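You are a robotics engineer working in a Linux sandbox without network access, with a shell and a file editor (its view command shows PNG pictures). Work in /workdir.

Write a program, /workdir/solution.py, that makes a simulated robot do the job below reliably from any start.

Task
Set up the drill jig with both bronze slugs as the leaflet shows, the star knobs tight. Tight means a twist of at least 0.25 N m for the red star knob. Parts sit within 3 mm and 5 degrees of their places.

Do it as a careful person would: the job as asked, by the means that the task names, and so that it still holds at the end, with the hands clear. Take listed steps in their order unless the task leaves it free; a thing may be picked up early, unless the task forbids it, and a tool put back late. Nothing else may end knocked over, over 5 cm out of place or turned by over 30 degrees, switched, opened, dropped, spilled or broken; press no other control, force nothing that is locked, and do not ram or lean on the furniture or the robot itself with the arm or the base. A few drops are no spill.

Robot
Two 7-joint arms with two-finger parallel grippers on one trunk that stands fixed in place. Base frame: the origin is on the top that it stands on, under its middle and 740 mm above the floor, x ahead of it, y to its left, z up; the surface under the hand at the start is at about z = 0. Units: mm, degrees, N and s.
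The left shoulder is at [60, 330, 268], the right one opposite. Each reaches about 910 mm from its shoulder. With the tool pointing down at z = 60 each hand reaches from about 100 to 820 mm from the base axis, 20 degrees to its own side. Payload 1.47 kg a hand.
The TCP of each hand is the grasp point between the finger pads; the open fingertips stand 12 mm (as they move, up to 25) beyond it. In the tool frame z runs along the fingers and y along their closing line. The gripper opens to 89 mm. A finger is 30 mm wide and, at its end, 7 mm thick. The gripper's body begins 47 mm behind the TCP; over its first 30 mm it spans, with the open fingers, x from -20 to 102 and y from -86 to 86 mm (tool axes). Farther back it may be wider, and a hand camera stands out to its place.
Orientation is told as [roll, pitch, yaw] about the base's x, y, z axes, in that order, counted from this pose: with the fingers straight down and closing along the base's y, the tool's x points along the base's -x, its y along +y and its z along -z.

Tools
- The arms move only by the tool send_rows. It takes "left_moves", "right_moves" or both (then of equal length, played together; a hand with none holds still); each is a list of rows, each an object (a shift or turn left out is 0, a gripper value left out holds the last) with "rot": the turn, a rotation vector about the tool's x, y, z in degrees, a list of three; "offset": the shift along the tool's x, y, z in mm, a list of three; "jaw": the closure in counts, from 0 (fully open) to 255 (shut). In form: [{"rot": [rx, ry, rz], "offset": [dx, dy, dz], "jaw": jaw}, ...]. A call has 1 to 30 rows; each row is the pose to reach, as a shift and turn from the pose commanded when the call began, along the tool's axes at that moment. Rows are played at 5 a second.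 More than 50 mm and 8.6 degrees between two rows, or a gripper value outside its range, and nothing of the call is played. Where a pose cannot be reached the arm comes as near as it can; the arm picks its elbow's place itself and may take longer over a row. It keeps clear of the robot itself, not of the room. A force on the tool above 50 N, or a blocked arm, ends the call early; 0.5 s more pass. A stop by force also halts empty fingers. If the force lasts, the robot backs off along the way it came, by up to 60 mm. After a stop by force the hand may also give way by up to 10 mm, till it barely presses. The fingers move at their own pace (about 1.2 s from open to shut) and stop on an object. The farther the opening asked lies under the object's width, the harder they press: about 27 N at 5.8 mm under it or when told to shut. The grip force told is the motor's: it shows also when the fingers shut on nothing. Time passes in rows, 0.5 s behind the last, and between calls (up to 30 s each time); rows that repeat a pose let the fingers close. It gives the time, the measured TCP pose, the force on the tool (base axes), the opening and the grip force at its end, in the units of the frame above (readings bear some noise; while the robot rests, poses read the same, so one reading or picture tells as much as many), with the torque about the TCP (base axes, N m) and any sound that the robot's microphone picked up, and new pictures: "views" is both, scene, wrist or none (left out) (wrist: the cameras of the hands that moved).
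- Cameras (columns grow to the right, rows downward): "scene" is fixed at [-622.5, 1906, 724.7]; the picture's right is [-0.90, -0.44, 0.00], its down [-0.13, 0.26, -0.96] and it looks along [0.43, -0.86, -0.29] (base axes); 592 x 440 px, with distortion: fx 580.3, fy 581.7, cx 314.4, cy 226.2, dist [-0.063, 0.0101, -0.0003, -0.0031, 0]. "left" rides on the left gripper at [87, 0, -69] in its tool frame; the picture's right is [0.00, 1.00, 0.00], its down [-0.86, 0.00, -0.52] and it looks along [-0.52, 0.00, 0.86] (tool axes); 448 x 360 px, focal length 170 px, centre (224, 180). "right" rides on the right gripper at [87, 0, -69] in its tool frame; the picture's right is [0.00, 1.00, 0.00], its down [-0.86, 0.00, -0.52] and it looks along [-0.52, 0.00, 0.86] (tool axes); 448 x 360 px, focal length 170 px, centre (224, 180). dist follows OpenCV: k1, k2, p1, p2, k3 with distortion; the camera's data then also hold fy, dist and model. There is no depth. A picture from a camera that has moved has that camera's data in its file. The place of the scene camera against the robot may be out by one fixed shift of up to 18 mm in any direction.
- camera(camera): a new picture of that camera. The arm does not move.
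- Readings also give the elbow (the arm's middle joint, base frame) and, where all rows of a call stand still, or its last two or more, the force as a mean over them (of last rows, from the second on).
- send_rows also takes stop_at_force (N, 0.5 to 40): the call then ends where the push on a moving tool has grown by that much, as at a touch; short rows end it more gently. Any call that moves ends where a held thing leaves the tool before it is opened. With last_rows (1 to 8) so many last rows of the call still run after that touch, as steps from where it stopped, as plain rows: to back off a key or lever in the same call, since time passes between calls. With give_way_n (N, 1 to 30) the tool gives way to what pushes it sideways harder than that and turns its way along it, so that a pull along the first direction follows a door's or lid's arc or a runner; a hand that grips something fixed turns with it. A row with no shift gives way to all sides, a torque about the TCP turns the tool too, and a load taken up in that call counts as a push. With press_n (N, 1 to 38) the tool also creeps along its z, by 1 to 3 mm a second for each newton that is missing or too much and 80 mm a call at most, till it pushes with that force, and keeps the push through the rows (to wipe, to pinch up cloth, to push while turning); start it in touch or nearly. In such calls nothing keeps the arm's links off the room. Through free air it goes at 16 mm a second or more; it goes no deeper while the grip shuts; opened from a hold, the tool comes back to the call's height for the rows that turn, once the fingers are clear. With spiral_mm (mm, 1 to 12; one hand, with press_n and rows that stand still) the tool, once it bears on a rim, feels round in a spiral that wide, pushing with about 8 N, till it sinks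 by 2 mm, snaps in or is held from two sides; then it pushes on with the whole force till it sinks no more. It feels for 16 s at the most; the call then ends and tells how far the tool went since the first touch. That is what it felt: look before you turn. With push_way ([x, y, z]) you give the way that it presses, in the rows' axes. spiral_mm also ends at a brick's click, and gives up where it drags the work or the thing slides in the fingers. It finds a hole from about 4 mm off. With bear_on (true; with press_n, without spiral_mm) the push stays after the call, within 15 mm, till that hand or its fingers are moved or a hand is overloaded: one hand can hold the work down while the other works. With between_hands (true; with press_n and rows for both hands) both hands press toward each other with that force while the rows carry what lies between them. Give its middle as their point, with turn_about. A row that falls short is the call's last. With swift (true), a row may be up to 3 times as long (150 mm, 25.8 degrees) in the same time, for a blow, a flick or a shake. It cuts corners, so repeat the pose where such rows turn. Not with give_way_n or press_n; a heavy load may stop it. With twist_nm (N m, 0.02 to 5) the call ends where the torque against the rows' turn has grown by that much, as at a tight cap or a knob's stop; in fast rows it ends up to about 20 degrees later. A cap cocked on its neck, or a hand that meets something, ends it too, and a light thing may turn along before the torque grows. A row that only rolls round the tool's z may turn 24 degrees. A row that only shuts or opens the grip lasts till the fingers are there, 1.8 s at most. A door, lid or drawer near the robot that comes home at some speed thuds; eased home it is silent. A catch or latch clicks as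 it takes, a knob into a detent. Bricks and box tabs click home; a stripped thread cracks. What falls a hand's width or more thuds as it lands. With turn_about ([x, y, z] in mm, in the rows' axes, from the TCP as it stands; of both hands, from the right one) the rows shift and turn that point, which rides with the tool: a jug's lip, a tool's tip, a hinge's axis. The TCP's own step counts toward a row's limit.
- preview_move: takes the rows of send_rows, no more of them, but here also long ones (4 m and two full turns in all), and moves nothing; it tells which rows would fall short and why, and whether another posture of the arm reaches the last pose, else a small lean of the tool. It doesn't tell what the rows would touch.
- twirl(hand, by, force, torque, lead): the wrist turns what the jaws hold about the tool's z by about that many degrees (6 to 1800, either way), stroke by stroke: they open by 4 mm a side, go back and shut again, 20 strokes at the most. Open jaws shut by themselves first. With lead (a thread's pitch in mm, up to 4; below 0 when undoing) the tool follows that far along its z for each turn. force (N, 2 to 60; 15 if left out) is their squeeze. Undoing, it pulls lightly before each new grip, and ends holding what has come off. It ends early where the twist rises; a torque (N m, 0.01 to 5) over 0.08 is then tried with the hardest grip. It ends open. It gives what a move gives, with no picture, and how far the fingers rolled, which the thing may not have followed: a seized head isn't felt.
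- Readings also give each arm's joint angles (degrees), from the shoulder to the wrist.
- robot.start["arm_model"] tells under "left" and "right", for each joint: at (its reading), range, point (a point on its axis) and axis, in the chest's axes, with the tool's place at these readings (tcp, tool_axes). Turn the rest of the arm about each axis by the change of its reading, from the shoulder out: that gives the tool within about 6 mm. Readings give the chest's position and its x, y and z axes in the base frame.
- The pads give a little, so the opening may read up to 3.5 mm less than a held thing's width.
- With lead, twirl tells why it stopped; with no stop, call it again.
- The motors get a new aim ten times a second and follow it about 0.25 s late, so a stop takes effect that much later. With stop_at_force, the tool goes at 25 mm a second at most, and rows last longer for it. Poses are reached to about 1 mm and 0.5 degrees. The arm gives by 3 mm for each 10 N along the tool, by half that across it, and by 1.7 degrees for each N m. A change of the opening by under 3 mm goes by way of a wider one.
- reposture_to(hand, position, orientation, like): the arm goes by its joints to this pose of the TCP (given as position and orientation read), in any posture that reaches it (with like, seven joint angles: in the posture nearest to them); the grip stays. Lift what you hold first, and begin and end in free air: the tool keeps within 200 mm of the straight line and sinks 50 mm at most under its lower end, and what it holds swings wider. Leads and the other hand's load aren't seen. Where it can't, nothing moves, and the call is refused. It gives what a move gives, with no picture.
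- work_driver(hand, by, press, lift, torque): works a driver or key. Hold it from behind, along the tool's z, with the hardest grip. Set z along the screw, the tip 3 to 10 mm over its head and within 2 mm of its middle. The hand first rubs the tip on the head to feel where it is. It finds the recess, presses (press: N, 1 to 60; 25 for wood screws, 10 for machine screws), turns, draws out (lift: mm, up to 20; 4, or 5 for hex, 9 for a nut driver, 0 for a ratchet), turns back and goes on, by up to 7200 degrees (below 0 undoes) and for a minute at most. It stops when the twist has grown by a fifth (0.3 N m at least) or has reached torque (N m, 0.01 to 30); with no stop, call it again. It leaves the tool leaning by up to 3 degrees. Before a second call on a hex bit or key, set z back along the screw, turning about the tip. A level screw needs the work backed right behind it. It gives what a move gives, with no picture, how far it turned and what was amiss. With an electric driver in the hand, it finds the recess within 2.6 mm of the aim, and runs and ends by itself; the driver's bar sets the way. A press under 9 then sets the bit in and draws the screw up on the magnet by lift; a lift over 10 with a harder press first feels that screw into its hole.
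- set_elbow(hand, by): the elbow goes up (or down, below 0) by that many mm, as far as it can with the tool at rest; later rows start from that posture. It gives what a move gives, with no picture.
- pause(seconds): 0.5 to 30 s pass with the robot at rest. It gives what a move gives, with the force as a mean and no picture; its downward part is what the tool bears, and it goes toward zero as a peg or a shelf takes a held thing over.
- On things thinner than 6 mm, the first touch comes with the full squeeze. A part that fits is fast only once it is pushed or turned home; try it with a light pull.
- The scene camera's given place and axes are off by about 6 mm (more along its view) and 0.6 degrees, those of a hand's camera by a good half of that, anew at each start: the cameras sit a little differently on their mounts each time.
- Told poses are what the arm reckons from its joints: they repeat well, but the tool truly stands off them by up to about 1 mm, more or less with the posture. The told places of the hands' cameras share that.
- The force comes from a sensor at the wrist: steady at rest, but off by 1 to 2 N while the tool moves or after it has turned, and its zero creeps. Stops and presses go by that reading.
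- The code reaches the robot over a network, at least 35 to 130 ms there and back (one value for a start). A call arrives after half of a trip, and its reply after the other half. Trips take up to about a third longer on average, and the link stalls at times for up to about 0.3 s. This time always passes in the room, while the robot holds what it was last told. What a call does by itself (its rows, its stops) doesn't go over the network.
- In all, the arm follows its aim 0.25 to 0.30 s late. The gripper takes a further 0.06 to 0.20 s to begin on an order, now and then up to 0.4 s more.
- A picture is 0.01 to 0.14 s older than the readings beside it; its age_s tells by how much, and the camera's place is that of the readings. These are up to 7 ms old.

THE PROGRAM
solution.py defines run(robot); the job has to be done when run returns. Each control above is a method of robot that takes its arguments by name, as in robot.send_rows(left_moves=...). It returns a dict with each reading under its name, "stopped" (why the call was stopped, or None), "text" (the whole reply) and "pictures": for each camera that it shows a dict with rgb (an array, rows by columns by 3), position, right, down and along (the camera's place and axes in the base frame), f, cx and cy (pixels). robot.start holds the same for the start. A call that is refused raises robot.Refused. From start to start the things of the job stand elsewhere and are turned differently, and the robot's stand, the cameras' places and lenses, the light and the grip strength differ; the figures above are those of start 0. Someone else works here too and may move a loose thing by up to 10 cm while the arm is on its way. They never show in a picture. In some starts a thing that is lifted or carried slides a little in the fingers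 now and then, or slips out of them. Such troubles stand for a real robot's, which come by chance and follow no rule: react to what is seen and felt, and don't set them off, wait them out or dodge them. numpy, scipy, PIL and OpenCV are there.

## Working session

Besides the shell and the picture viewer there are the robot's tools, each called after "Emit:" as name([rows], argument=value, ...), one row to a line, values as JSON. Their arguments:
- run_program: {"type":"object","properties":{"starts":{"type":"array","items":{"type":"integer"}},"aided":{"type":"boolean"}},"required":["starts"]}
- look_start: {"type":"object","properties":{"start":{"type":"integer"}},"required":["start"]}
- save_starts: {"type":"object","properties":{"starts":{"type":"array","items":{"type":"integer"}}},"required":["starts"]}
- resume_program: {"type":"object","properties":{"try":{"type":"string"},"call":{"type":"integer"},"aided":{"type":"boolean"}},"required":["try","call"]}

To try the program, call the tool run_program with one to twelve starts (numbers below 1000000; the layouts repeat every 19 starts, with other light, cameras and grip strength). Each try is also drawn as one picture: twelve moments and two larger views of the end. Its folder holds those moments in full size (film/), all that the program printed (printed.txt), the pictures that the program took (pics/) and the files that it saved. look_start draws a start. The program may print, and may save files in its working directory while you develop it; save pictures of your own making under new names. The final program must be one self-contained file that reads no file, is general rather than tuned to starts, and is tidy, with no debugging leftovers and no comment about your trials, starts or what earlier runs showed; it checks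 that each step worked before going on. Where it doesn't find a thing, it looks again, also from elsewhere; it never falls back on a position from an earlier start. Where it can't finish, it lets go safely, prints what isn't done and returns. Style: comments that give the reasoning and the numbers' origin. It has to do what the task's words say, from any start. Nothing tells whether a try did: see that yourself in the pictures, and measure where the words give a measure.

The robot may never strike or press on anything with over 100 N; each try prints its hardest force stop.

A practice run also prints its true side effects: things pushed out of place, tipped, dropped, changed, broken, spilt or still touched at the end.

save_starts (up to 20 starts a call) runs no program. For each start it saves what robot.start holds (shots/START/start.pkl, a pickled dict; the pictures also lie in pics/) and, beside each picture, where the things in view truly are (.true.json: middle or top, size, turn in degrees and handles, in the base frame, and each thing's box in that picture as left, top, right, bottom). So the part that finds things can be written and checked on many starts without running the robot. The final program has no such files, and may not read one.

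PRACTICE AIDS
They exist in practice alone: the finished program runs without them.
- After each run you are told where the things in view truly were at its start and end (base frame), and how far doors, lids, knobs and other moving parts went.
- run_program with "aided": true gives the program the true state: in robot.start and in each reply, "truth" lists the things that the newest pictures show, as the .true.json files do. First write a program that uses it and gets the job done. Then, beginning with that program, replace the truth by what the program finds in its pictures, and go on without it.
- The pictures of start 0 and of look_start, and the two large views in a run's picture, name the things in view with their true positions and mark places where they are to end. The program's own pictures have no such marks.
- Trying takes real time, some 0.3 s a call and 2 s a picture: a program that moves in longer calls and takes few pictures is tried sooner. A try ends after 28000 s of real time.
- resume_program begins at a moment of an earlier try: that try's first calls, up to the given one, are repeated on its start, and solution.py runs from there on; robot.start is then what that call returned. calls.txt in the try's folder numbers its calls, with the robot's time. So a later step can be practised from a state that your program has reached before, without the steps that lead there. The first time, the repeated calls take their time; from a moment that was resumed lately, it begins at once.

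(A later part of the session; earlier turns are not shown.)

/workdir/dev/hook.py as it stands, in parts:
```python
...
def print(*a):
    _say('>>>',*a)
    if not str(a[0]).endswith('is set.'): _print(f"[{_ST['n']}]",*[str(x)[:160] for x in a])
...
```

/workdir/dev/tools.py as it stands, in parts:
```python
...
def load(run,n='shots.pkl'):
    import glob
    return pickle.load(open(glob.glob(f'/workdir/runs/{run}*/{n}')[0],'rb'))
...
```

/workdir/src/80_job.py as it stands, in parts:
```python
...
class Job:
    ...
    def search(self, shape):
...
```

```bash
cd /workdir; cat src/60_arm.py src/45_check.py
```

```text
# ---------------------------------------------------------------------------- the arms

MARGINS = (2, 4, 8, 12)                 # mm of room round the hand, from just enough to plenty
CRUISE_HEIGHTS = (0, 120, 140, 165, 200, 250, 320)      # from as low as the ends are to above the leaflet
OPEN = 89.
TOUCH = 4.                              # N, twice what the wrist's sensor may be off in motion
STILL = {'offset': [0, 0, 0]}
TOUCHED = 'changed by as much as was asked'     # how the robot tells that stop_at_force ended a call


def stacked(poses):
    return np.array([pose.p for pose in poses]), np.array([pose.R for pose in poses])


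class Chain:
    """An arm's kinematics in a given frame, for many postures at once."""

    def __init__(self, start, side, frame):
        model, to_frame = start['arm_model'][side], frame.inverse()
        chest = to_frame @ Pose(start['chest position'], np.transpose(start['chest axes']))
        self.points, self.axes = chest.outer(model['point']), unit(np.array(model['axis']) @ chest.R.T)
        self.tool = to_frame @ Pose(start[side + '_position'], tool_axes(start[side + '_orientation']))
        self.at, self.ahead = np.array(model['at']), heading(chest.R[:, 0])
        # Keep off the joints' ends, off the stretched elbow and off the folded wrist.
        self.limits = np.array(model['range']) + [4, -4]
        self.limits[3, 0], self.limits[5] = 35, (-60, 140)

    def forward(self, q):
        """The tool's positions and axes, and the joints' points and axes."""
        R, t, points, axes = np.tile(np.eye(3), (len(q), 1, 1)), np.zeros((len(q), 3)), [], []
        for i in range(7):
            points.append(R @ self.points[i] + t)
            axes.append(R @ self.axes[i])
            step = turn(axes[-1] * (q[:, i, None] - self.at[i]))
            R, t = step @ R, np.einsum('nij,nj->ni', step, t - points[-1]) + points[-1]
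        return R @ self.tool.p + t, R @ self.tool.R, np.stack(points, 1), np.stack(axes, 1)

    def solve(self, poses, near=None):
        """The postures for these poses and which of them exist: elbow up, or like the one given."""
        p, R = stacked(poses)
        if near is None:
            wrist = heading(p - 200 * R[:, :, 2] - self.points[0])
            q, sense = np.tile([0., 10, 0, 120, 0, 50, 0], (len(p), 1)), np.sign(self.axes[0, 2])
            q[:, 0] = sense * (wrist - self.ahead)
            q[:, 6] = sense * (270 - heading(R[:, :, 1]) + wrist)
        else:
            q = np.tile(near, (len(p), 1))
        free = [0, 1, 3, 4, 5, 6]
        for _ in range(25):
            at, tool, points, axes = self.forward(q)
            miss = np.hstack([p - at, 200 * np.radians(turn_of(R @ tool.transpose(0, 2, 1)))])
            J = np.concatenate([np.cross(axes, at[:, None] - points), 200 * axes], 2)[:, free]
            step = np.degrees(np.linalg.solve(J @ J.transpose(0, 2, 1) + 100 * np.eye(6), J @ miss[..., None])[..., 0])
            q[:, free] += step / np.maximum(1, np.abs(step).max(1, keepdims=True) / 25)
            if np.abs(step).max() < 0.05:
                break
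        q = (q + 180) % 360 - 180
        within = ((q > self.limits[:, 0]) & (q < self.limits[:, 1])).all(1)
        return q, (np.linalg.norm(miss, axis=1) < 1) & (within | (near is not None))

    def wrist_is_clear(self, q, relief):
        """Checks the wrist's housing and the forearm, as balls of 50 mm, against the relief."""
        _, _, points, axes = self.forward(q)
        wrist, forearm = points[:, 5], unit(points[:, 3] - points[:, 5])
        balls = np.stack([wrist - 35 * axes[:, 5], wrist + 35 * axes[:, 5]]
                         + [wrist + up * forearm for up in (90, 180, 270, 350)], 1)
        # The elbow's limit keeps them off the arm's own column.
        at_own_column = np.linalg.norm((balls - self.points[0])[..., :2], axis=-1) < COLUMN_RADIUS + 56
        return ((balls[..., 2] - 60 > relief.under(balls, 50)) | at_own_column).all(1)


class Unreachable(Trouble):
    """The arm can't go that way; nothing was touched."""


class Arm:
    """One arm. Its poses are in the jig's frame as this arm reckons it."""

    def __init__(self, robot, side):
        self.robot, self.side, self.reading = robot, side, robot.start
        self.mount, self.tint = ORIGIN, None
        self.load = None                # the part that it holds,
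        self.held = None                # that part's pose in the tool's frame,
        self.held_width = None          # and the opening at which it was gripped
        self.missed = []                # poses that the robot turned out not to reach
        self.set_frame(ORIGIN)
        # A camera's told pose is off by a shift that doesn't turn with the hand. So it is read only
        # once, calibrated in the tool's frame, and from then on follows from the tool's pose.
        told = robot.start['pictures'][side]
        axes = Rotation.from_matrix(np.column_stack([told['right'], told['down'], told['along']])).as_matrix()
        self.eye = self.pose.inverse() @ Pose(told['position'], axes)

    def set_frame(self, frame):
        self.frame, self.chain = frame, Chain(self.robot.start, self.side, frame)
        self.shoulder = self.chain.points[0] * [1, 1, 0]
        self.columns = np.array([Chain(self.robot.start, side, frame).points[0] for side in SIDES]) * [1, 1, 0]

    @property
    def pose(self):
        return self.frame.inverse() @ Pose(self.reading[self.side + '_position'],
                                           tool_axes(self.reading[self.side + '_orientation']))

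    @property
    def width(self):
        return self.reading[self.side + '_gripper_width']

    @property
    def joints(self):
        return np.array(self.reading[self.side + '_joint angles'], float)

    def skin(self):
        points = hand_points(self.width, self.width)
        return np.vstack([points, self.held.outer(self.load.shape.skin)]) if self.load else points

    def view(self, in_hand=False):
        """The last reading's picture, in the jig's frame with the load masked out, or in the tool's frame."""
        load = self.held.outer(1.1 * self.load.shape.skin) if self.load and not in_hand else ()
        view = View(self.reading['pictures'][self.side], ORIGIN if in_hand else self.pose, self.width,
                    self.eye, self.mount, load)
        if self.tint is not None:
            view.sort_colours(self.tint)
        return view

    def look(self):
        self.rows([STILL], views='wrist')       # a still row gives the picture along with the tool's pose
        return self.view()

    def call(self, control, **arguments):
        """Runs one of the robot's controls and returns why it stopped early, or None."""
        try:
            self.reading = getattr(self.robot, control)(**arguments)
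        except self.robot.Refused as refusal:
            raise Unreachable(f'the robot refused: {refusal}') from None
        stopped = self.reading['stopped']
        if self.load and stopped and TOUCHED not in stopped:
            self.reading = self.robot.pause(seconds=1)      # fingers that have lost their part need a moment to shut
        if self.load and self.width < self.held_width - 5:
            part, self.load = self.load, None
            part.put(on_ground(part.shape, Pose((self.pose @ self.held).p)))
            raise Trouble(f'the {part.shape.name} slipped out of the fingers')
        return stopped

    def rows(self, rows, **options):
        return self.call('send_rows', **{self.side + '_moves': rows}, **options)

    def grip(self, width):
        """Opens to this width, or shuts with the full squeeze for 0."""
        if abs(width - self.width) > 1:
            self.rows([{'jaw': jaw_for(width)}] * 2)

    def release(self, width):
        self.load = None
        self.grip(width)

    def follow(self, poses, touch=None):
        """Takes the tool through these poses. With touch (N) it stops at a touch and returns True."""
        for first in range(0, len(poses), 20):      # 20 rows turn by under 180 degrees
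            start, stretch = self.pose, poses[first:first + 20]
            rows = [{'offset': start.inner(pose.p).tolist(), 'rot': turn_of(start.R.T @ pose.R).tolist()}
                    for pose in stretch + stretch[-1:]]
            stopped = self.rows(rows, **{'stop_at_force': touch} if touch else {})
            if 'short by' in self.reading['text'] and np.linalg.norm(self.pose.step_to(stretch[-1])) > 4:
                self.missed.append(poses[-1])
                raise Unreachable('the arm fell short')
            if stopped and TOUCHED in stopped:
                return True
            if stopped:
                raise Trouble(f'the arm was stopped: {stopped}')
        return False

    def line(self, *goals, touch=None, pace=40):
        poses = [self.pose]
        for goal in goals:
            start, step = poses[-1], poses[-1].step_to(goal)
            count = int(max(np.linalg.norm(step[:3]) / pace, np.linalg.norm(step[3:]) / 8)) + 1
            poses += [start.nudged(step * (k + 1) / count) for k in range(count)]
        return self.follow(poses[1:], touch)

    def room(self, poses, skin, relief):
        """For each pose the widest margin that the hand has (0 if it can't be there), and the posture."""
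        p, R = stacked(poses)
        points = np.float32(p)[:, None] + np.float32(skin) @ np.float32(R).transpose(0, 2, 1)
        room, q, clear = np.zeros(len(p)), np.zeros((len(p), 7)), np.arange(len(p))
        for margin in MARGINS:
            clear = clear[(points[clear, :, 2] > relief.under(points[clear], margin) - 0.2).all(1)]
            room[clear] = margin
        for column in self.columns:
            near = np.flatnonzero((room > 0) & (np.linalg.norm(p - column, axis=1) < 250))
            room[near] *= clear_of_collar(points[near] - column).all(1)
        for pose in self.missed:
            room[(np.linalg.norm((p - pose.p)[:, :2], axis=1) < 30) & ((R * pose.R).sum((1, 2)) > 2.9)] = 0
        clear = np.flatnonzero(room)
        if len(clear):
            q[clear], exists = self.chain.solve([poses[i] for i in clear])
            room[clear] *= exists & self.chain.wrist_is_clear(q[clear], relief)
        return room, q

    def spoke(self, point):
        """The level way from the nearest column to a point."""
        return min((point - self.columns) * [1, 1, 0], key=np.linalg.norm)

    def overhead(self, p, R, skin, relief, margin):
        """How far the tool would have to rise at these poses to pass safely over everything."""
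        points = p[..., None, :] + skin @ np.swapaxes(R, -1, -2)
        return (np.maximum(relief.under(points, margin), TALLEST_LOOSE) + 8 - points[..., 2]).max(-1)

    def safely_over(self, pose, skin, relief):
        """The pose, raised as far as needed; beside a wall or a column a slim margin has to do."""
        rises = [self.overhead(pose.p, pose.R, skin, relief, margin) for margin in (12, 2, 0)]
        return pose.shifted(UP * max(next((rise for rise in rises if rise < 300), 100), 0))

    def route(self, start, goal, skin, relief):
        """Postures on a clear way between two poses, the lowest and most direct that there is.

        The way is straight between postures, which keeps the wrist's roll off its ends. Where a
        column or the wall is in the way, the hand first comes out toward the jig, pointing down.
        """
        def lifted(pose, near):
            """The pose at each height, or as high as the arm gets it, with its posture."""
            poses = [pose.at_height(max(pose.p[2], height)) for height in CRUISE_HEIGHTS]
            q, exists = self.chain.solve(poses, near)
            if not exists[0]:
                raise Unreachable('the pose is out of reach')
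            return [(poses[k], q[k]) for k in np.maximum.accumulate(np.arange(len(q)) * exists)]

        front = self.downward(self.shoulder - 330 * unit(self.shoulder) + CRUISE_HEIGHTS[2] * UP, 0)
        levels = list(zip(lifted(start, self.joints), lifted(goal, None), lifted(front, None)))
        for margin, detours, stops in itertools.product((10, 2), ([], [1], [0], [0, 1]), levels):
            (first, last, _), (*ends, out) = zip(*stops)
            q = [ends[0]] + [np.r_[(out[0] + ends[k][0]) / 2, out[1:6], ends[k][6]] for k in detours] + [ends[1]]
            q = np.vstack([np.linspace(a, b, 2 + int(np.abs(b - a).max() / 2.5)) for a, b in zip(q, q[1:])])
            p, R = self.chain.forward(q)[:2]
            if self.overhead(p, R, skin, relief, margin).max() < 5 and self.chain.wrist_is_clear(q, relief).all():
                return first, q, last
        raise Unreachable('no clear way was found')

    def swing(self, q, end):
        """Goes along these postures by the joints, which also keeps the elbow where it belongs."""
        # The robot wants each stretch near a straight line, so the shoulder turns 45 degrees at most.
        progress = np.cumsum(np.abs(np.diff(q, axis=0, prepend=q[:1])) @ [1, 1, 0, 0.5, 0, 0, 0]) // 45
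        corners = np.flatnonzero((np.diff(progress) > 0) | (np.abs(np.diff(q, axis=0)).max(1) == 0))
        for i in [*corners[corners < len(q) - 3], len(q) - 1]:
            pose = self.frame @ (end if i == len(q) - 1 else Pose(*(x[0] for x in self.chain.forward(q[i:i + 1])[:2])))
            stopped = self.call('reposture_to', hand=self.side, position=pose.p.tolist(),
                                orientation=orientation_of(pose.R).tolist(), like=q[i].tolist())
            if stopped:
                raise Trouble(f'the arm was stopped: {stopped}')

    def glide(self, q, end):
        """Goes along these postures by rows, gently enough to carry a part."""
        poses, way = [self.pose], [Pose(p, R) for p, R in zip(*self.chain.forward(q)[:2])][1:-1] + [end]
        for here, ahead in zip(way, way[1:]):
            step = poses[-1].step_to(ahead)
            if np.linalg.norm(step[:3]) > 38 or np.linalg.norm(step[3:]) > 7.9:
                poses.append(here)
        self.line(*poses[1:], end)

    def draw_back(self):
        """Moves a little toward the jig and so away from the columns, where the robot bars many moves."""
        way = self.pose.p * [1, 1, 0]
        if np.linalg.norm(way) > 220:
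            with contextlib.suppress(Unreachable):
                self.line(self.pose.shifted(-35 * unit(way)), touch=TOUCH)

    def travel(self, goal, relief):
        """Goes to the goal, or to the lowest safe place straight above it."""
        skin = self.skin()
        goal = self.safely_over(goal, skin, relief)
        usual, other = (self.glide, self.swing) if self.load else (self.swing, self.glide)
        for move in (usual, other, usual):
            try:
                first, q, last = self.route(self.safely_over(self.pose, skin, relief), goal, skin, relief)
                if first.p[2] > self.pose.p[2] + 1:
                    self.line(first)
                move(q, last)
                if last.p[2] > goal.p[2] + 1:
                    self.line(goal)
                return
            except Unreachable as trouble:
                reason = trouble
                if relief.under(self.pose.outer(skin), 30).max() == TALL:
                    self.draw_back()
        self.missed.append(goal)
        raise reason

    def rise(self, relief):
        for _ in range(3):
            with contextlib.suppress(Unreachable):
                return self.line(self.safely_over(self.pose, self.skin(), relief))
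            self.draw_back()
        raise Unreachable('the hand could not be raised')

    def downward(self, point, roll):
        """The tool pointing down at this point; at roll 0 its camera is on the far side from the shoulder."""
        return Pose(point, turn((heading(point - self.shoulder) + 180 + roll) * UP) @ TOOL_DOWN)

    def park(self, relief):
        goal = self.downward(self.shoulder + 450 * level(self.chain.ahead + PARK_HEADING[self.side]) + 300 * UP, 0)
        if np.linalg.norm(self.pose.p - goal.p) > 20:
            self.travel(goal, relief)


# ---------------------------------------------------------------------------- checking parts

def clearly_better(fit, other):
    """A fit with more freedom always explains a little more, so it has to win by a margin."""
    return fit.explained > other.explained + 0.15 * abs(other.explained) + 5


def fit_at_home(shape, pose, views, others):
    """Fits a part that should be in its hole or on its stud, at whatever height it has come to."""
    # A guide has its leaf's play on top of its own; it takes two views to tell that from a rise.
    play = (-1.5, 0, 1.5) if shape is GUIDE and len(views) > 1 else (0,)
    shifts = np.array(list(itertools.product(play, play, np.arange(-1.4, ENTRY[shape] + 4, 0.7))))
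    starts = [slide_onto_edges(shape, pose @ Pose([0, 0, 0], turn(spin * UP)), views, shifts, others)
              for spin in (range(0, 60, 10) if shape is KNOB else (0,))]
    start = max(starts, key=lambda each: each[1])[0]
    fit = fit_pose(shape, start, views, [0.6, 0.6, 2, 0.5, 0.5, 5], (2, 1.5, 1.5), others=others)
    # The jig is full of edges that could pass for a part's, so its top has to have the right colour too.
    fit.colour = top_colour(shape, fit.pose, views, others)
    fit.sureness = fit.support * (1 if shape.material == 'pale' else min(1, fit.colour / 0.5))
    return fit


def top_colour(shape, pose, views, others):
    """How well the colour of what shows of a standing part's top suits its material."""
    span = np.arange(-shape.radius, shape.radius, 2)
    points = raster(span, span, shape.height / 2).reshape(-1, 3)
    points, suits = pose.outer(points[shape.contains(points - 0.1 * UP, -1.2)]), [[0.]]
    for view in views:
        seen = points[in_sight(view, points, others)]
        suits += [sample(view.colours[shape.material], view.project(seen))] if len(seen) else []
    return np.concatenate(suits).mean()


def fit_in_hand(shape, held, view):
    """Fits a held part in the tool's frame. The pads centre it, but it may have slid between them.

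    One camera can't tell how far along its line of sight a small part is. So it is taken to swing
    about the pads' hold and to slide along its axis; only the long leaf shows a shift across too.
    """
    spin = 3 if shape is KNOB else 0.5
    best = firm = fit_pose(shape, held, [view], [0.6, 0.3, 0.5, 0.3, 0.5, spin], (2, 1.5, 1.5))
    pivot = UP * (tip_reach(view.width) + held.p[2] - shape.widest[1]) / 2
    for swung in (0, -7, 7, -15, 15):
        R = turn([0, swung, 0])
        # The pads hold a slug along half its height, so it swings only once it has slid.
        slides = np.arange(4 if swung and shape is SLUG else -4, 25, 0.7)
        shifts = raster(np.arange(-12, 12.1) if shape is LEAF else [0.], slides, 0).reshape(-1, 3)[:, [0, 2, 1]]
        start = slide_onto_edges(shape, Pose(pivot + R @ (held.p - pivot), R @ held.R), [view], shifts @ R.T)[0]
        spread = [2 if shape is LEAF else 0.2, 0.3, 4, 0.3, 0.5 if shape is SLUG else 2, spin]
        fit = fit_pose(shape, start, [view], spread, (2, 1.5, 1.5))
        if clearly_better(fit, best) and np.linalg.norm(firm.pose.step_to(fit.pose) / [1, 1, 1, 2, 2, 9]) > 2:
            best = fit
    return best


def sight_home(shape, station, view, mount, bench):
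    """A part's home as the picture shows it, which takes out the arm's error in this posture."""
    jig, _, support = fit_jig([view], ORIGIN, mount, (3, 2, 1.5, 1.5), calibrated=True)
    jig = jig if support > 0.3 and np.linalg.norm(jig.p) < 5 else ORIGIN
    home = jig @ home_of(shape, station)
    # A slug goes into a ring and a guide into a leaf, and those have some play themselves.
    holder = {SLUG: RING, GUIDE: LEAF}.get(shape)
    if holder:
        expected = jig @ home_of(holder, station)
        others = [(other, pose) for other, pose in bench.built() if other is not holder]
        fit = fit_pose(holder, expected, [view], [0.7, 0.7, 0.1, 0.05, 0.05, 1], (2, 1.5, 1.5), others=others)
        if fit.support > 0.45:
            return Pose(fit.pose.outer(expected.inner(home.p)), home.R)
    return home
```

```bash
cd /workdir; cat dev/hook.py; cat dev/sub.py; grep -n -i "twirl\|knob" runs/022_start52/dev.txt | cut -c1-330 | head -40
```

```text
# ======================= DEV HOOK (not part of the final program)
import pickle as _pk, time as _tm, traceback as _tb, sys as _sys
_PROF={}; _LOG=[]; _F=open('dev.txt','w'); _T0=_tm.time(); _ST={'n':0,'t':0,'truth':{}}
def _say(*a):
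    _F.write(f"[{_ST['n']} {_ST['t']:.0f}s] "+' '.join(str(x) for x in a)+'\n'); _F.flush()
def _r(x,n=1): return np.round(np.asarray(x,float),n).tolist()
_print=print
def print(*a):
    _say('>>>',*a)
    if not str(a[0]).endswith('is set.'): _print(f"[{_ST['n']}]",*[str(x)[:160] for x in a])
class _Proxy:
    def __init__(s,r): s._r=r; s.start=r.start; s.Refused=r.Refused
    def __getattr__(s,k):
        f=getattr(s._r,k)
        def g(**kw):
            t0=_tm.time()
            try: r=f(**kw); kk=k+('V' if kw.get('views') else ''); _PROF[kk]=_PROF.get(kk,0)+_tm.time()-t0
            except s.Refused as e: _say('REFUSED',k,str(e)[:200],{a:_r(b) for a,b in kw.items() if a in('position','like','orientation')}); raise
            _ST['n']+=1; _ST['t']=r.get('time_s',_ST['t'])
            if r.get('truth'): _ST['truth']=r['truth']
            _LOG.append(('call',_ST['n'],k,kw,{a:b for a,b in r.items() if a!='pictures'}))
            if r.get('stopped') and TOUCHED not in r['stopped']: _say('STOP',k,r['stopped'][:200])
            for l in r.get('text','').split('\n'):
                if 'short by' in l or 'sound' in l or 'heard' in l: _say('TEXT',k,l[:200])
            return r
        return g
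def _P(p): return (p.p,p.R)
_view=Arm.view
def _v(s,in_hand=False):
    v=_view(s,in_hand); v.n=_ST['n']; picture=s.reading['pictures'][s.side]
    _LOG.append(('view',_ST['n'],s.side,dict({a:b for a,b in picture.items() if a!='rgb'},eye=_P(s.eye)),_P(s.frame),_P(s.pose),s.width,_P(s.mount),s.tint,s.load and s.load.shape.name,s.load and _P(s.held),in_hand))
    return v
Arm.view=_v
_JOB=[None]
def _true(shape,p):
    a=_JOB[0].workers[0]; T=[t for t in _ST['truth'] if t['name'].split()[-1]==shape.name.split()[-1]]
    if not T: return ''
    t=min(T,key=lambda t:np.linalg.norm(a.frame.outer(p)-t['centre'])); return f"true-est {_r(t['centre']-a.frame.outer(p))} tilt {t['tilt']}"
def _wrap(owner,name,after=None,before=None):
    f=getattr(owner,name) if owner else globals()[name]
    def g(*a,**k):
        if before: before(*a,**k)
        r=f(*a,**k)
        if after: after(r,*a,**k)
        return r
    setattr(owner,name,g) if owner else globals().__setitem__(name,g)
def _fit(f): return f"{_r(f.pose.p)} tilt {f.pose.tilt:.1f} sup {f.support:.2f} ex {f.explained:.0f}"
_wrap(None,'calibrate',lambda r,*a:_say('calibrate',_r(r[0].p),_r(ORIGIN.step_to(r[1])),round(r[2],2)))
_wrap(None,'find_parts',lambda r,sh,v,lo,hi,*a:_say('find',sh.name,len(v),int(hi[0]-lo[0]),[(_r(f.pose.p,0),round(f.pose.tilt),round(float(f.sureness),2)) for f in r[:4]]))
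_wrap(Job,'inspect',lambda r,j,a,p:_say('inspected',a.side,p.shape.name,_r(p.pose.p),round(p.pose.tilt),_true(p.shape,p.pose.p)))
_wrap(Job,'grasp',lambda r,j,p,pl:_say('grasped w',pl.arm.width,'want',round(pl.width,1),'err',_r(pl.arm.pose.p-pl.pick.p)),lambda j,p,pl:_say('plan',pl.arm.side,'merit',round(pl.merit,1),'slant',round(angle_between(pl.pick.axis,-UP)),'aside',pl.aside and (_r(pl.aside.p,0),round(angle_between(pl.aside.axis,-UP)))))
_wrap(None,'fit_in_hand',lambda r,sh,h,v:_say('inhand',_r(h.step_to(r.pose)),f'sup {r.support:.2f} ex {r.explained:.0f}',_true(sh,(_JOB[0].workers[0].pose@r.pose).p)))
_wrap(None,'sight_home',lambda r,sh,st,*a:_say('home',_r(home_of(sh,st).step_to(r)[[0,1,5]])))
_wrap(None,'fit_at_home',lambda r,sh,p,v,o:_say('athome',len(v),_r(r.pose.p-p.p),f'tilt {r.pose.tilt:.1f} sup {r.support:.2f} sure {r.sureness:.2f}',_true(sh,r.pose.p)))
_wrap(Job,'feel_in',lambda r,j,a,s:_say('felt',round(r,1),_r((a.pose@a.held).p-s.p),a.reading[a.side+'_force']))
_wrap(Job,'tighten',lambda r,j,a:_say('tight tips',round(a.pose.p[2]-tip_reach(a.held_width),1)))
_wrap(Job,'get_ready',lambda r,j:_say('ready',f'{_tm.time()-_T0:.0f}s real'))
_wrap(Job,'__init__',lambda r,j,rb:_JOB.__setitem__(0,j))
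_run=run
def run(robot):
    try: _run(_Proxy(robot))
    except BaseException: _say(_tb.format_exc()); raise
    finally:
        _say('end',f'{_tm.time()-_T0:.0f}s real',{k:round(v) for k,v in _PROF.items()}); _pk.dump(_LOG,open('log.pkl','wb'))
MISHAPS=(Trouble,)
def sub(p,a,b):
    p='/workdir/src/'+p if not p.startswith(('src','dev','/')) else p
    s=open(p).read(); assert s.count(a)==1,(p,a,s.count(a)); open(p,'w').write(s.replace(a,b))
def between(p,a,b,new):
    """replaces from the start of a up to the start of b"""
    p='/workdir/src/'+p; s=open(p).read(); assert s.count(a)==1,(a,s.count(a)); i=s.index(a); j=s.index(b,i) if b else len(s); open(p,'w').write(s[:i]+new+s[j:])
10:[74 119s] find star knob 18 630 [([30.0, 145.0, 19.0], 0, 0.76), ([-282.0, -172.0, 11.0], 0, 0.75)]
129:[360 639s] find star knob 2 80 [([29.0, 145.0, 20.0], 0, 0.88)]
130:[360 639s] inspected right star knob [29.3, 145.3, 19.9] 0 true-est [0.5, -0.6, 0.1] tilt 0
137:[378 668s] find star knob 2 80 [([8.0, 51.0, 100.0], 1, 0.78), ([-25.0, 70.0, 41.0], 73, 0.31), ([-27.0, 9.0, 43.0], 63, 0.25)]
139:[378 668s] inspected right star knob [7.7, 50.4, 99.8] 0 true-est [0.5, -0.8, 0.2] tilt 0
142:[385 844s] STOP twirl the twist at the wrist rose to the torque asked for
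145:[388 847s] >>> The star knob at the left station is set.
146:[404 876s] find star knob 2 80 [([-283.0, -171.0, 11.0], 0, 0.72)]
147:[404 876s] inspected left star knob [-282.8, -171.5, 11.0] 0 true-est [0.9, -0.3, 1.0] tilt 0
153:[417 1028s] >>> Setback: the star knob is not tight yet.
196:[1014 1888s] find star knob 2 80 [([7.0, 50.0, 92.0], 1, 0.79)]
198:[1014 1888s] inspected right star knob [7.5, 49.8, 92.3] 0 true-est [0.6, -0.2, -0.3] tilt 0
202:[1036 1926s] STOP twirl the twist at the wrist rose to the torque asked for
203:[1046 1941s] >>> Not done: 1 x washer, 1 x star knob
204:[1046 1941s] end 2321s real {'reposture_to': 759, 'send_rowsV': 443, 'send_rows': 466, 'pause': 14, 'twirl': 535}
```

```bash
cd /workdir; cat > dev/t_twirl.py <<'E'
import pickle,sys,glob,re
import numpy as np
for d in sorted(glob.glob('runs/02[012]_start*')):
    try: L=pickle.load(open(d+'/log.pkl','rb'))
    except Exception as e: print(d,e); continue
    calls=[l for l in L if l[0]=='call']
    out=[]
    for i,l in enumerate(calls):
        if l[2]=='twirl':
            s=l[3]['hand']; r=l[4]; p=calls[i-1][4]
            m=re.search(r'rolled[^0-9]*([0-9]+)',r['text'])
            out.append(f"{l[1]}:{p[s+'_position'][2]:.1f}>{r[s+'_position'][2]:.1f} w{r[s+'_gripper_width']:.0f} {m and m.group(1)} {'T' if r['stopped'] else ''}")
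    print(d[5:],' | '.join(out))
E
python3 dev/t_twirl.py; python3 - <<'E'
import pickle
L=pickle.load(open('/workdir/runs/022_start52/log.pkl','rb'))
for l in L:
    if l[0]=='call' and l[2]=='twirl' and l[1]>400 and l[1]<420: print(l[1],l[4]['text'][:900]); print()
E
```

```text
020_start42 506:125.2>122.0 w48 1070  | 507:122.0>118.7 w48 930  | 508:118.7>118.5 w48 183 T | 528:124.7>119.6 w48 1050  | 529:119.6>117.0 w48 900  | 530:117.0>115.8 w48 232 T
020_start45 452:125.4>123.8 w48 1090  | 453:123.8>121.8 w48 900  | 454:121.8>120.9 w48 206 T | 473:124.5>119.9 w48 1060  | 474:119.9>116.3 w48 900  | 475:116.3>115.3 w48 231 T
020_start47 417:124.3>119.9 w48 1060  | 418:119.9>116.2 w48 900  | 419:116.2>115.2 w48 231 T | 439:125.6>122.7 w48 1090  | 440:122.7>120.0 w48 900  | 441:120.0>118.8 w48 205 T
020_start95 
021_start40 371:125.3>121.5 w48 1060  | 372:121.5>119.4 w48 900  | 373:119.4>118.4 w48 232 T | 422:124.6>121.1 w48 1090  | 423:121.1>118.4 w48 900  | 424:118.4>117.9 w48 206 T
021_start46 400:125.6>122.2 w48 1090  | 401:122.2>118.1 w48 900  | 402:118.1>117.7 w48 205 T | 441:125.0>122.1 w48 1050  | 442:122.1>118.2 w48 900  | 443:118.2>117.8 w48 231 T
021_start50 465:124.4>120.2 w48 1050  | 466:120.2>118.9 w48 900  | 467:118.9>118.2 w48 232 T | 487:125.1>122.3 w48 1090  | 488:122.3>119.0 w48 880  | 489:119.0>118.7 w48 232 T
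021_start51 354:125.0>122.4 w48 1060  | 355:122.4>120.7 w48 930  | 356:120.7>120.1 w48 182 T | 394:124.9>121.5 w48 1060  | 395:121.5>117.0 w48 900  | 396:117.0>116.4 w48 231 T
021_start53 382:124.6>120.9 w48 1050  | 383:120.9>117.6 w48 910  | 384:117.6>116.8 w48 232 T | 422:125.6>122.4 w48 1050  | 423:122.4>119.8 w48 910  | 424:119.8>119.7 w48 233 T
021_start95 549:125.4>121.4 w48 1060  | 550:121.4>117.8 w48 900  | 551:117.8>117.3 w48 233 T | 571:125.4>121.8 w48 1060  | 572:121.8>118.7 w48 930  | 573:118.7>118.1 w48 183 T
022_start43 407:125.5>122.5 w48 1060  | 408:122.5>119.6 w48 900  | 409:119.6>118.2 w48 230 T | 429:124.3>121.8 w48 1060  | 430:121.8>118.8 w48 900  | 431:118.8>118.3 w48 231 T | 464:116.9>116.8 w48 0 T | 492:117.9>117.8 w48 0 T
022_start44 416:125.5>122.5 w48 1060  | 417:122.5>118.6 w48 930  | 418:118.6>118.1 w48 204 T | 453:124.5>120.4 w48 1060  | 454:120.4>117.7 w48 900  | 455:117.7>117.2 w48 230 T | 489:116.8>116.7 w48 0 T | 517:117.6>117.5 w48 0 T
022_start52 383:124.8>121.6 w48 1060  | 384:121.6>119.0 w48 900  | 385:119.0>118.6 w48 222 T | 416:124.5>119.7 w48 1090  | 417:119.7>115.5 w48 900  | 1036:117.2>117.0 w48 1 T
022_start54 433:124.5>121.5 w48 1060  | 434:121.5>119.2 w48 900  | 435:119.2>118.9 w48 231 T | 455:125.5>120.9 w48 1050  | 456:120.9>117.6 w48 900  | 457:117.6>116.9 w48 231 T | 489:116.2>116.0 w48 0 T | 517:117.0>116.9 w48 0 T
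022_start55 403:125.2>121.5 w48 1060  | 404:121.5>118.0 w48 930  | 405:118.0>117.5 w48 183 T | 426:124.9>122.2 w48 1060  | 427:122.2>119.4 w48 900  | 428:119.4>118.1 w48 231 T | 461:117.6>117.5 w48 1 T | 489:116.8>116.7 w48 1 T
022_start56 576:125.2>119.9 w48 1060  | 577:119.9>116.7 w48 900  | 578:116.7>114.8 w48 232 T | 598:124.8>122.1 w48 1060  | 599:122.1>119.7 w48 900  | 600:119.7>119.0 w48 232 T | 633:117.5>117.3 w48 1 T | 661:117.1>117.0 w48 1 T
022_start79 390:125.3>122.7 w48 1060  | 391:122.7>119.6 w48 930  | 392:119.6>118.8 w48 206 T | 431:125.2>120.5 w48 1090  | 432:120.5>117.6 w48 900  | 433:117.6>116.3 w48 206 T | 466:116.7>116.6 w48 1 T | 493:117.4>117.4 w48 1 T
022_start86 532:125.6>121.3 w48 1060  | 533:121.3>118.7 w48 900  | 534:118.7>117.6 w48 232 T | 555:125.3>121.5 w48 1060  | 556:121.5>119.7 w48 533  | 557:119.7>117.3 w48 599 T | 591:118.2>118.1 w48 1 T | 620:116.8>116.8 w48 1 T
416 time_s: 962.3
left_position: [417.7, -70.4, 119.7]
left_orientation: [0.3, 0.2, -54.5]
left_force: [1.2, 2.5, 1.1]
left_mean force: [1.23, 2.69, 1.11]
left_torque: [-0.35, 0.15, 0.0]
left_gripper_width: 48.4
left_gripper_force: 0.1
left_joint angles: [6.0, 28.0, 47.7, 108.9, -25.6, 54.5, -168.8]
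left_elbow: [224.1, 274.0, 510.0]
right_position: [-362.2, -484.6, 300.7]
right_orientation: [0.2, 0.1, 20.0]
right_force: [-0.1, 0.2, -0.8]
right_mean force: [-0.02, 0.28, -0.81]
right_torque: [-0.01, -0.01, -0.02]
right_gripper_width: 88.4
right_gripper_force: 0.2
right_joint angles: [-153.4, -5.8, -6.0, 111.4, -0.9, 74.4, 0.8]
right_elbow: [37.9, -335.0, 564.9]
chest position: [-0.0, 0.0, 267.9]
chest axes: [[1.0, 0.0, 0.0], [0.0, 1.0, 0.0], [0.0, 0.0, 1.0]]
fingers rolled: 1090.0
strokes: 7

417 time_s: 1027.8
left_position: [418.0, -70.7, 115.5]
left_orientation: [0.2, -0.1, -54.5]
left_force: [1.3, 2.8, 0.8]
left_mean force: [1.38, 2.64, 1.13]
left_torque: [-0.39, 0.17, 0.0]
left_gripper_width: 48.4
left_gripper_force: 0.1
left_joint angles: [3.9, 29.5, 50.0, 109.2, -27.9, 54.2, -167.3]
left_elbow: [230.0, 278.1, 506.9]
right_position: [-362.2, -484.5, 300.7]
right_orientation: [0.2, 0.1, 20.0]
right_force: [0.2, 0.1, -0.4]
right_mean force: [0.11, 0.02, -0.54]
right_torque: [0.0, 0.04, -0.01]
right_gripper_width: 88.4
right_gripper_force: 0.0
right_joint angles: [-153.4, -5.8, -6.1, 111.4, -0.9, 74.4, 0.8]
right_elbow: [37.9, -335.0, 564.9]
chest position: [-0.0, 0.0, 267.9]
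chest axes: [[1.0, 0.0, 0.0], [0.0, 1.0, 0.0], [0.0, 0.0, 1.0]]
fingers rolled: 900.0
strokes: 6
```

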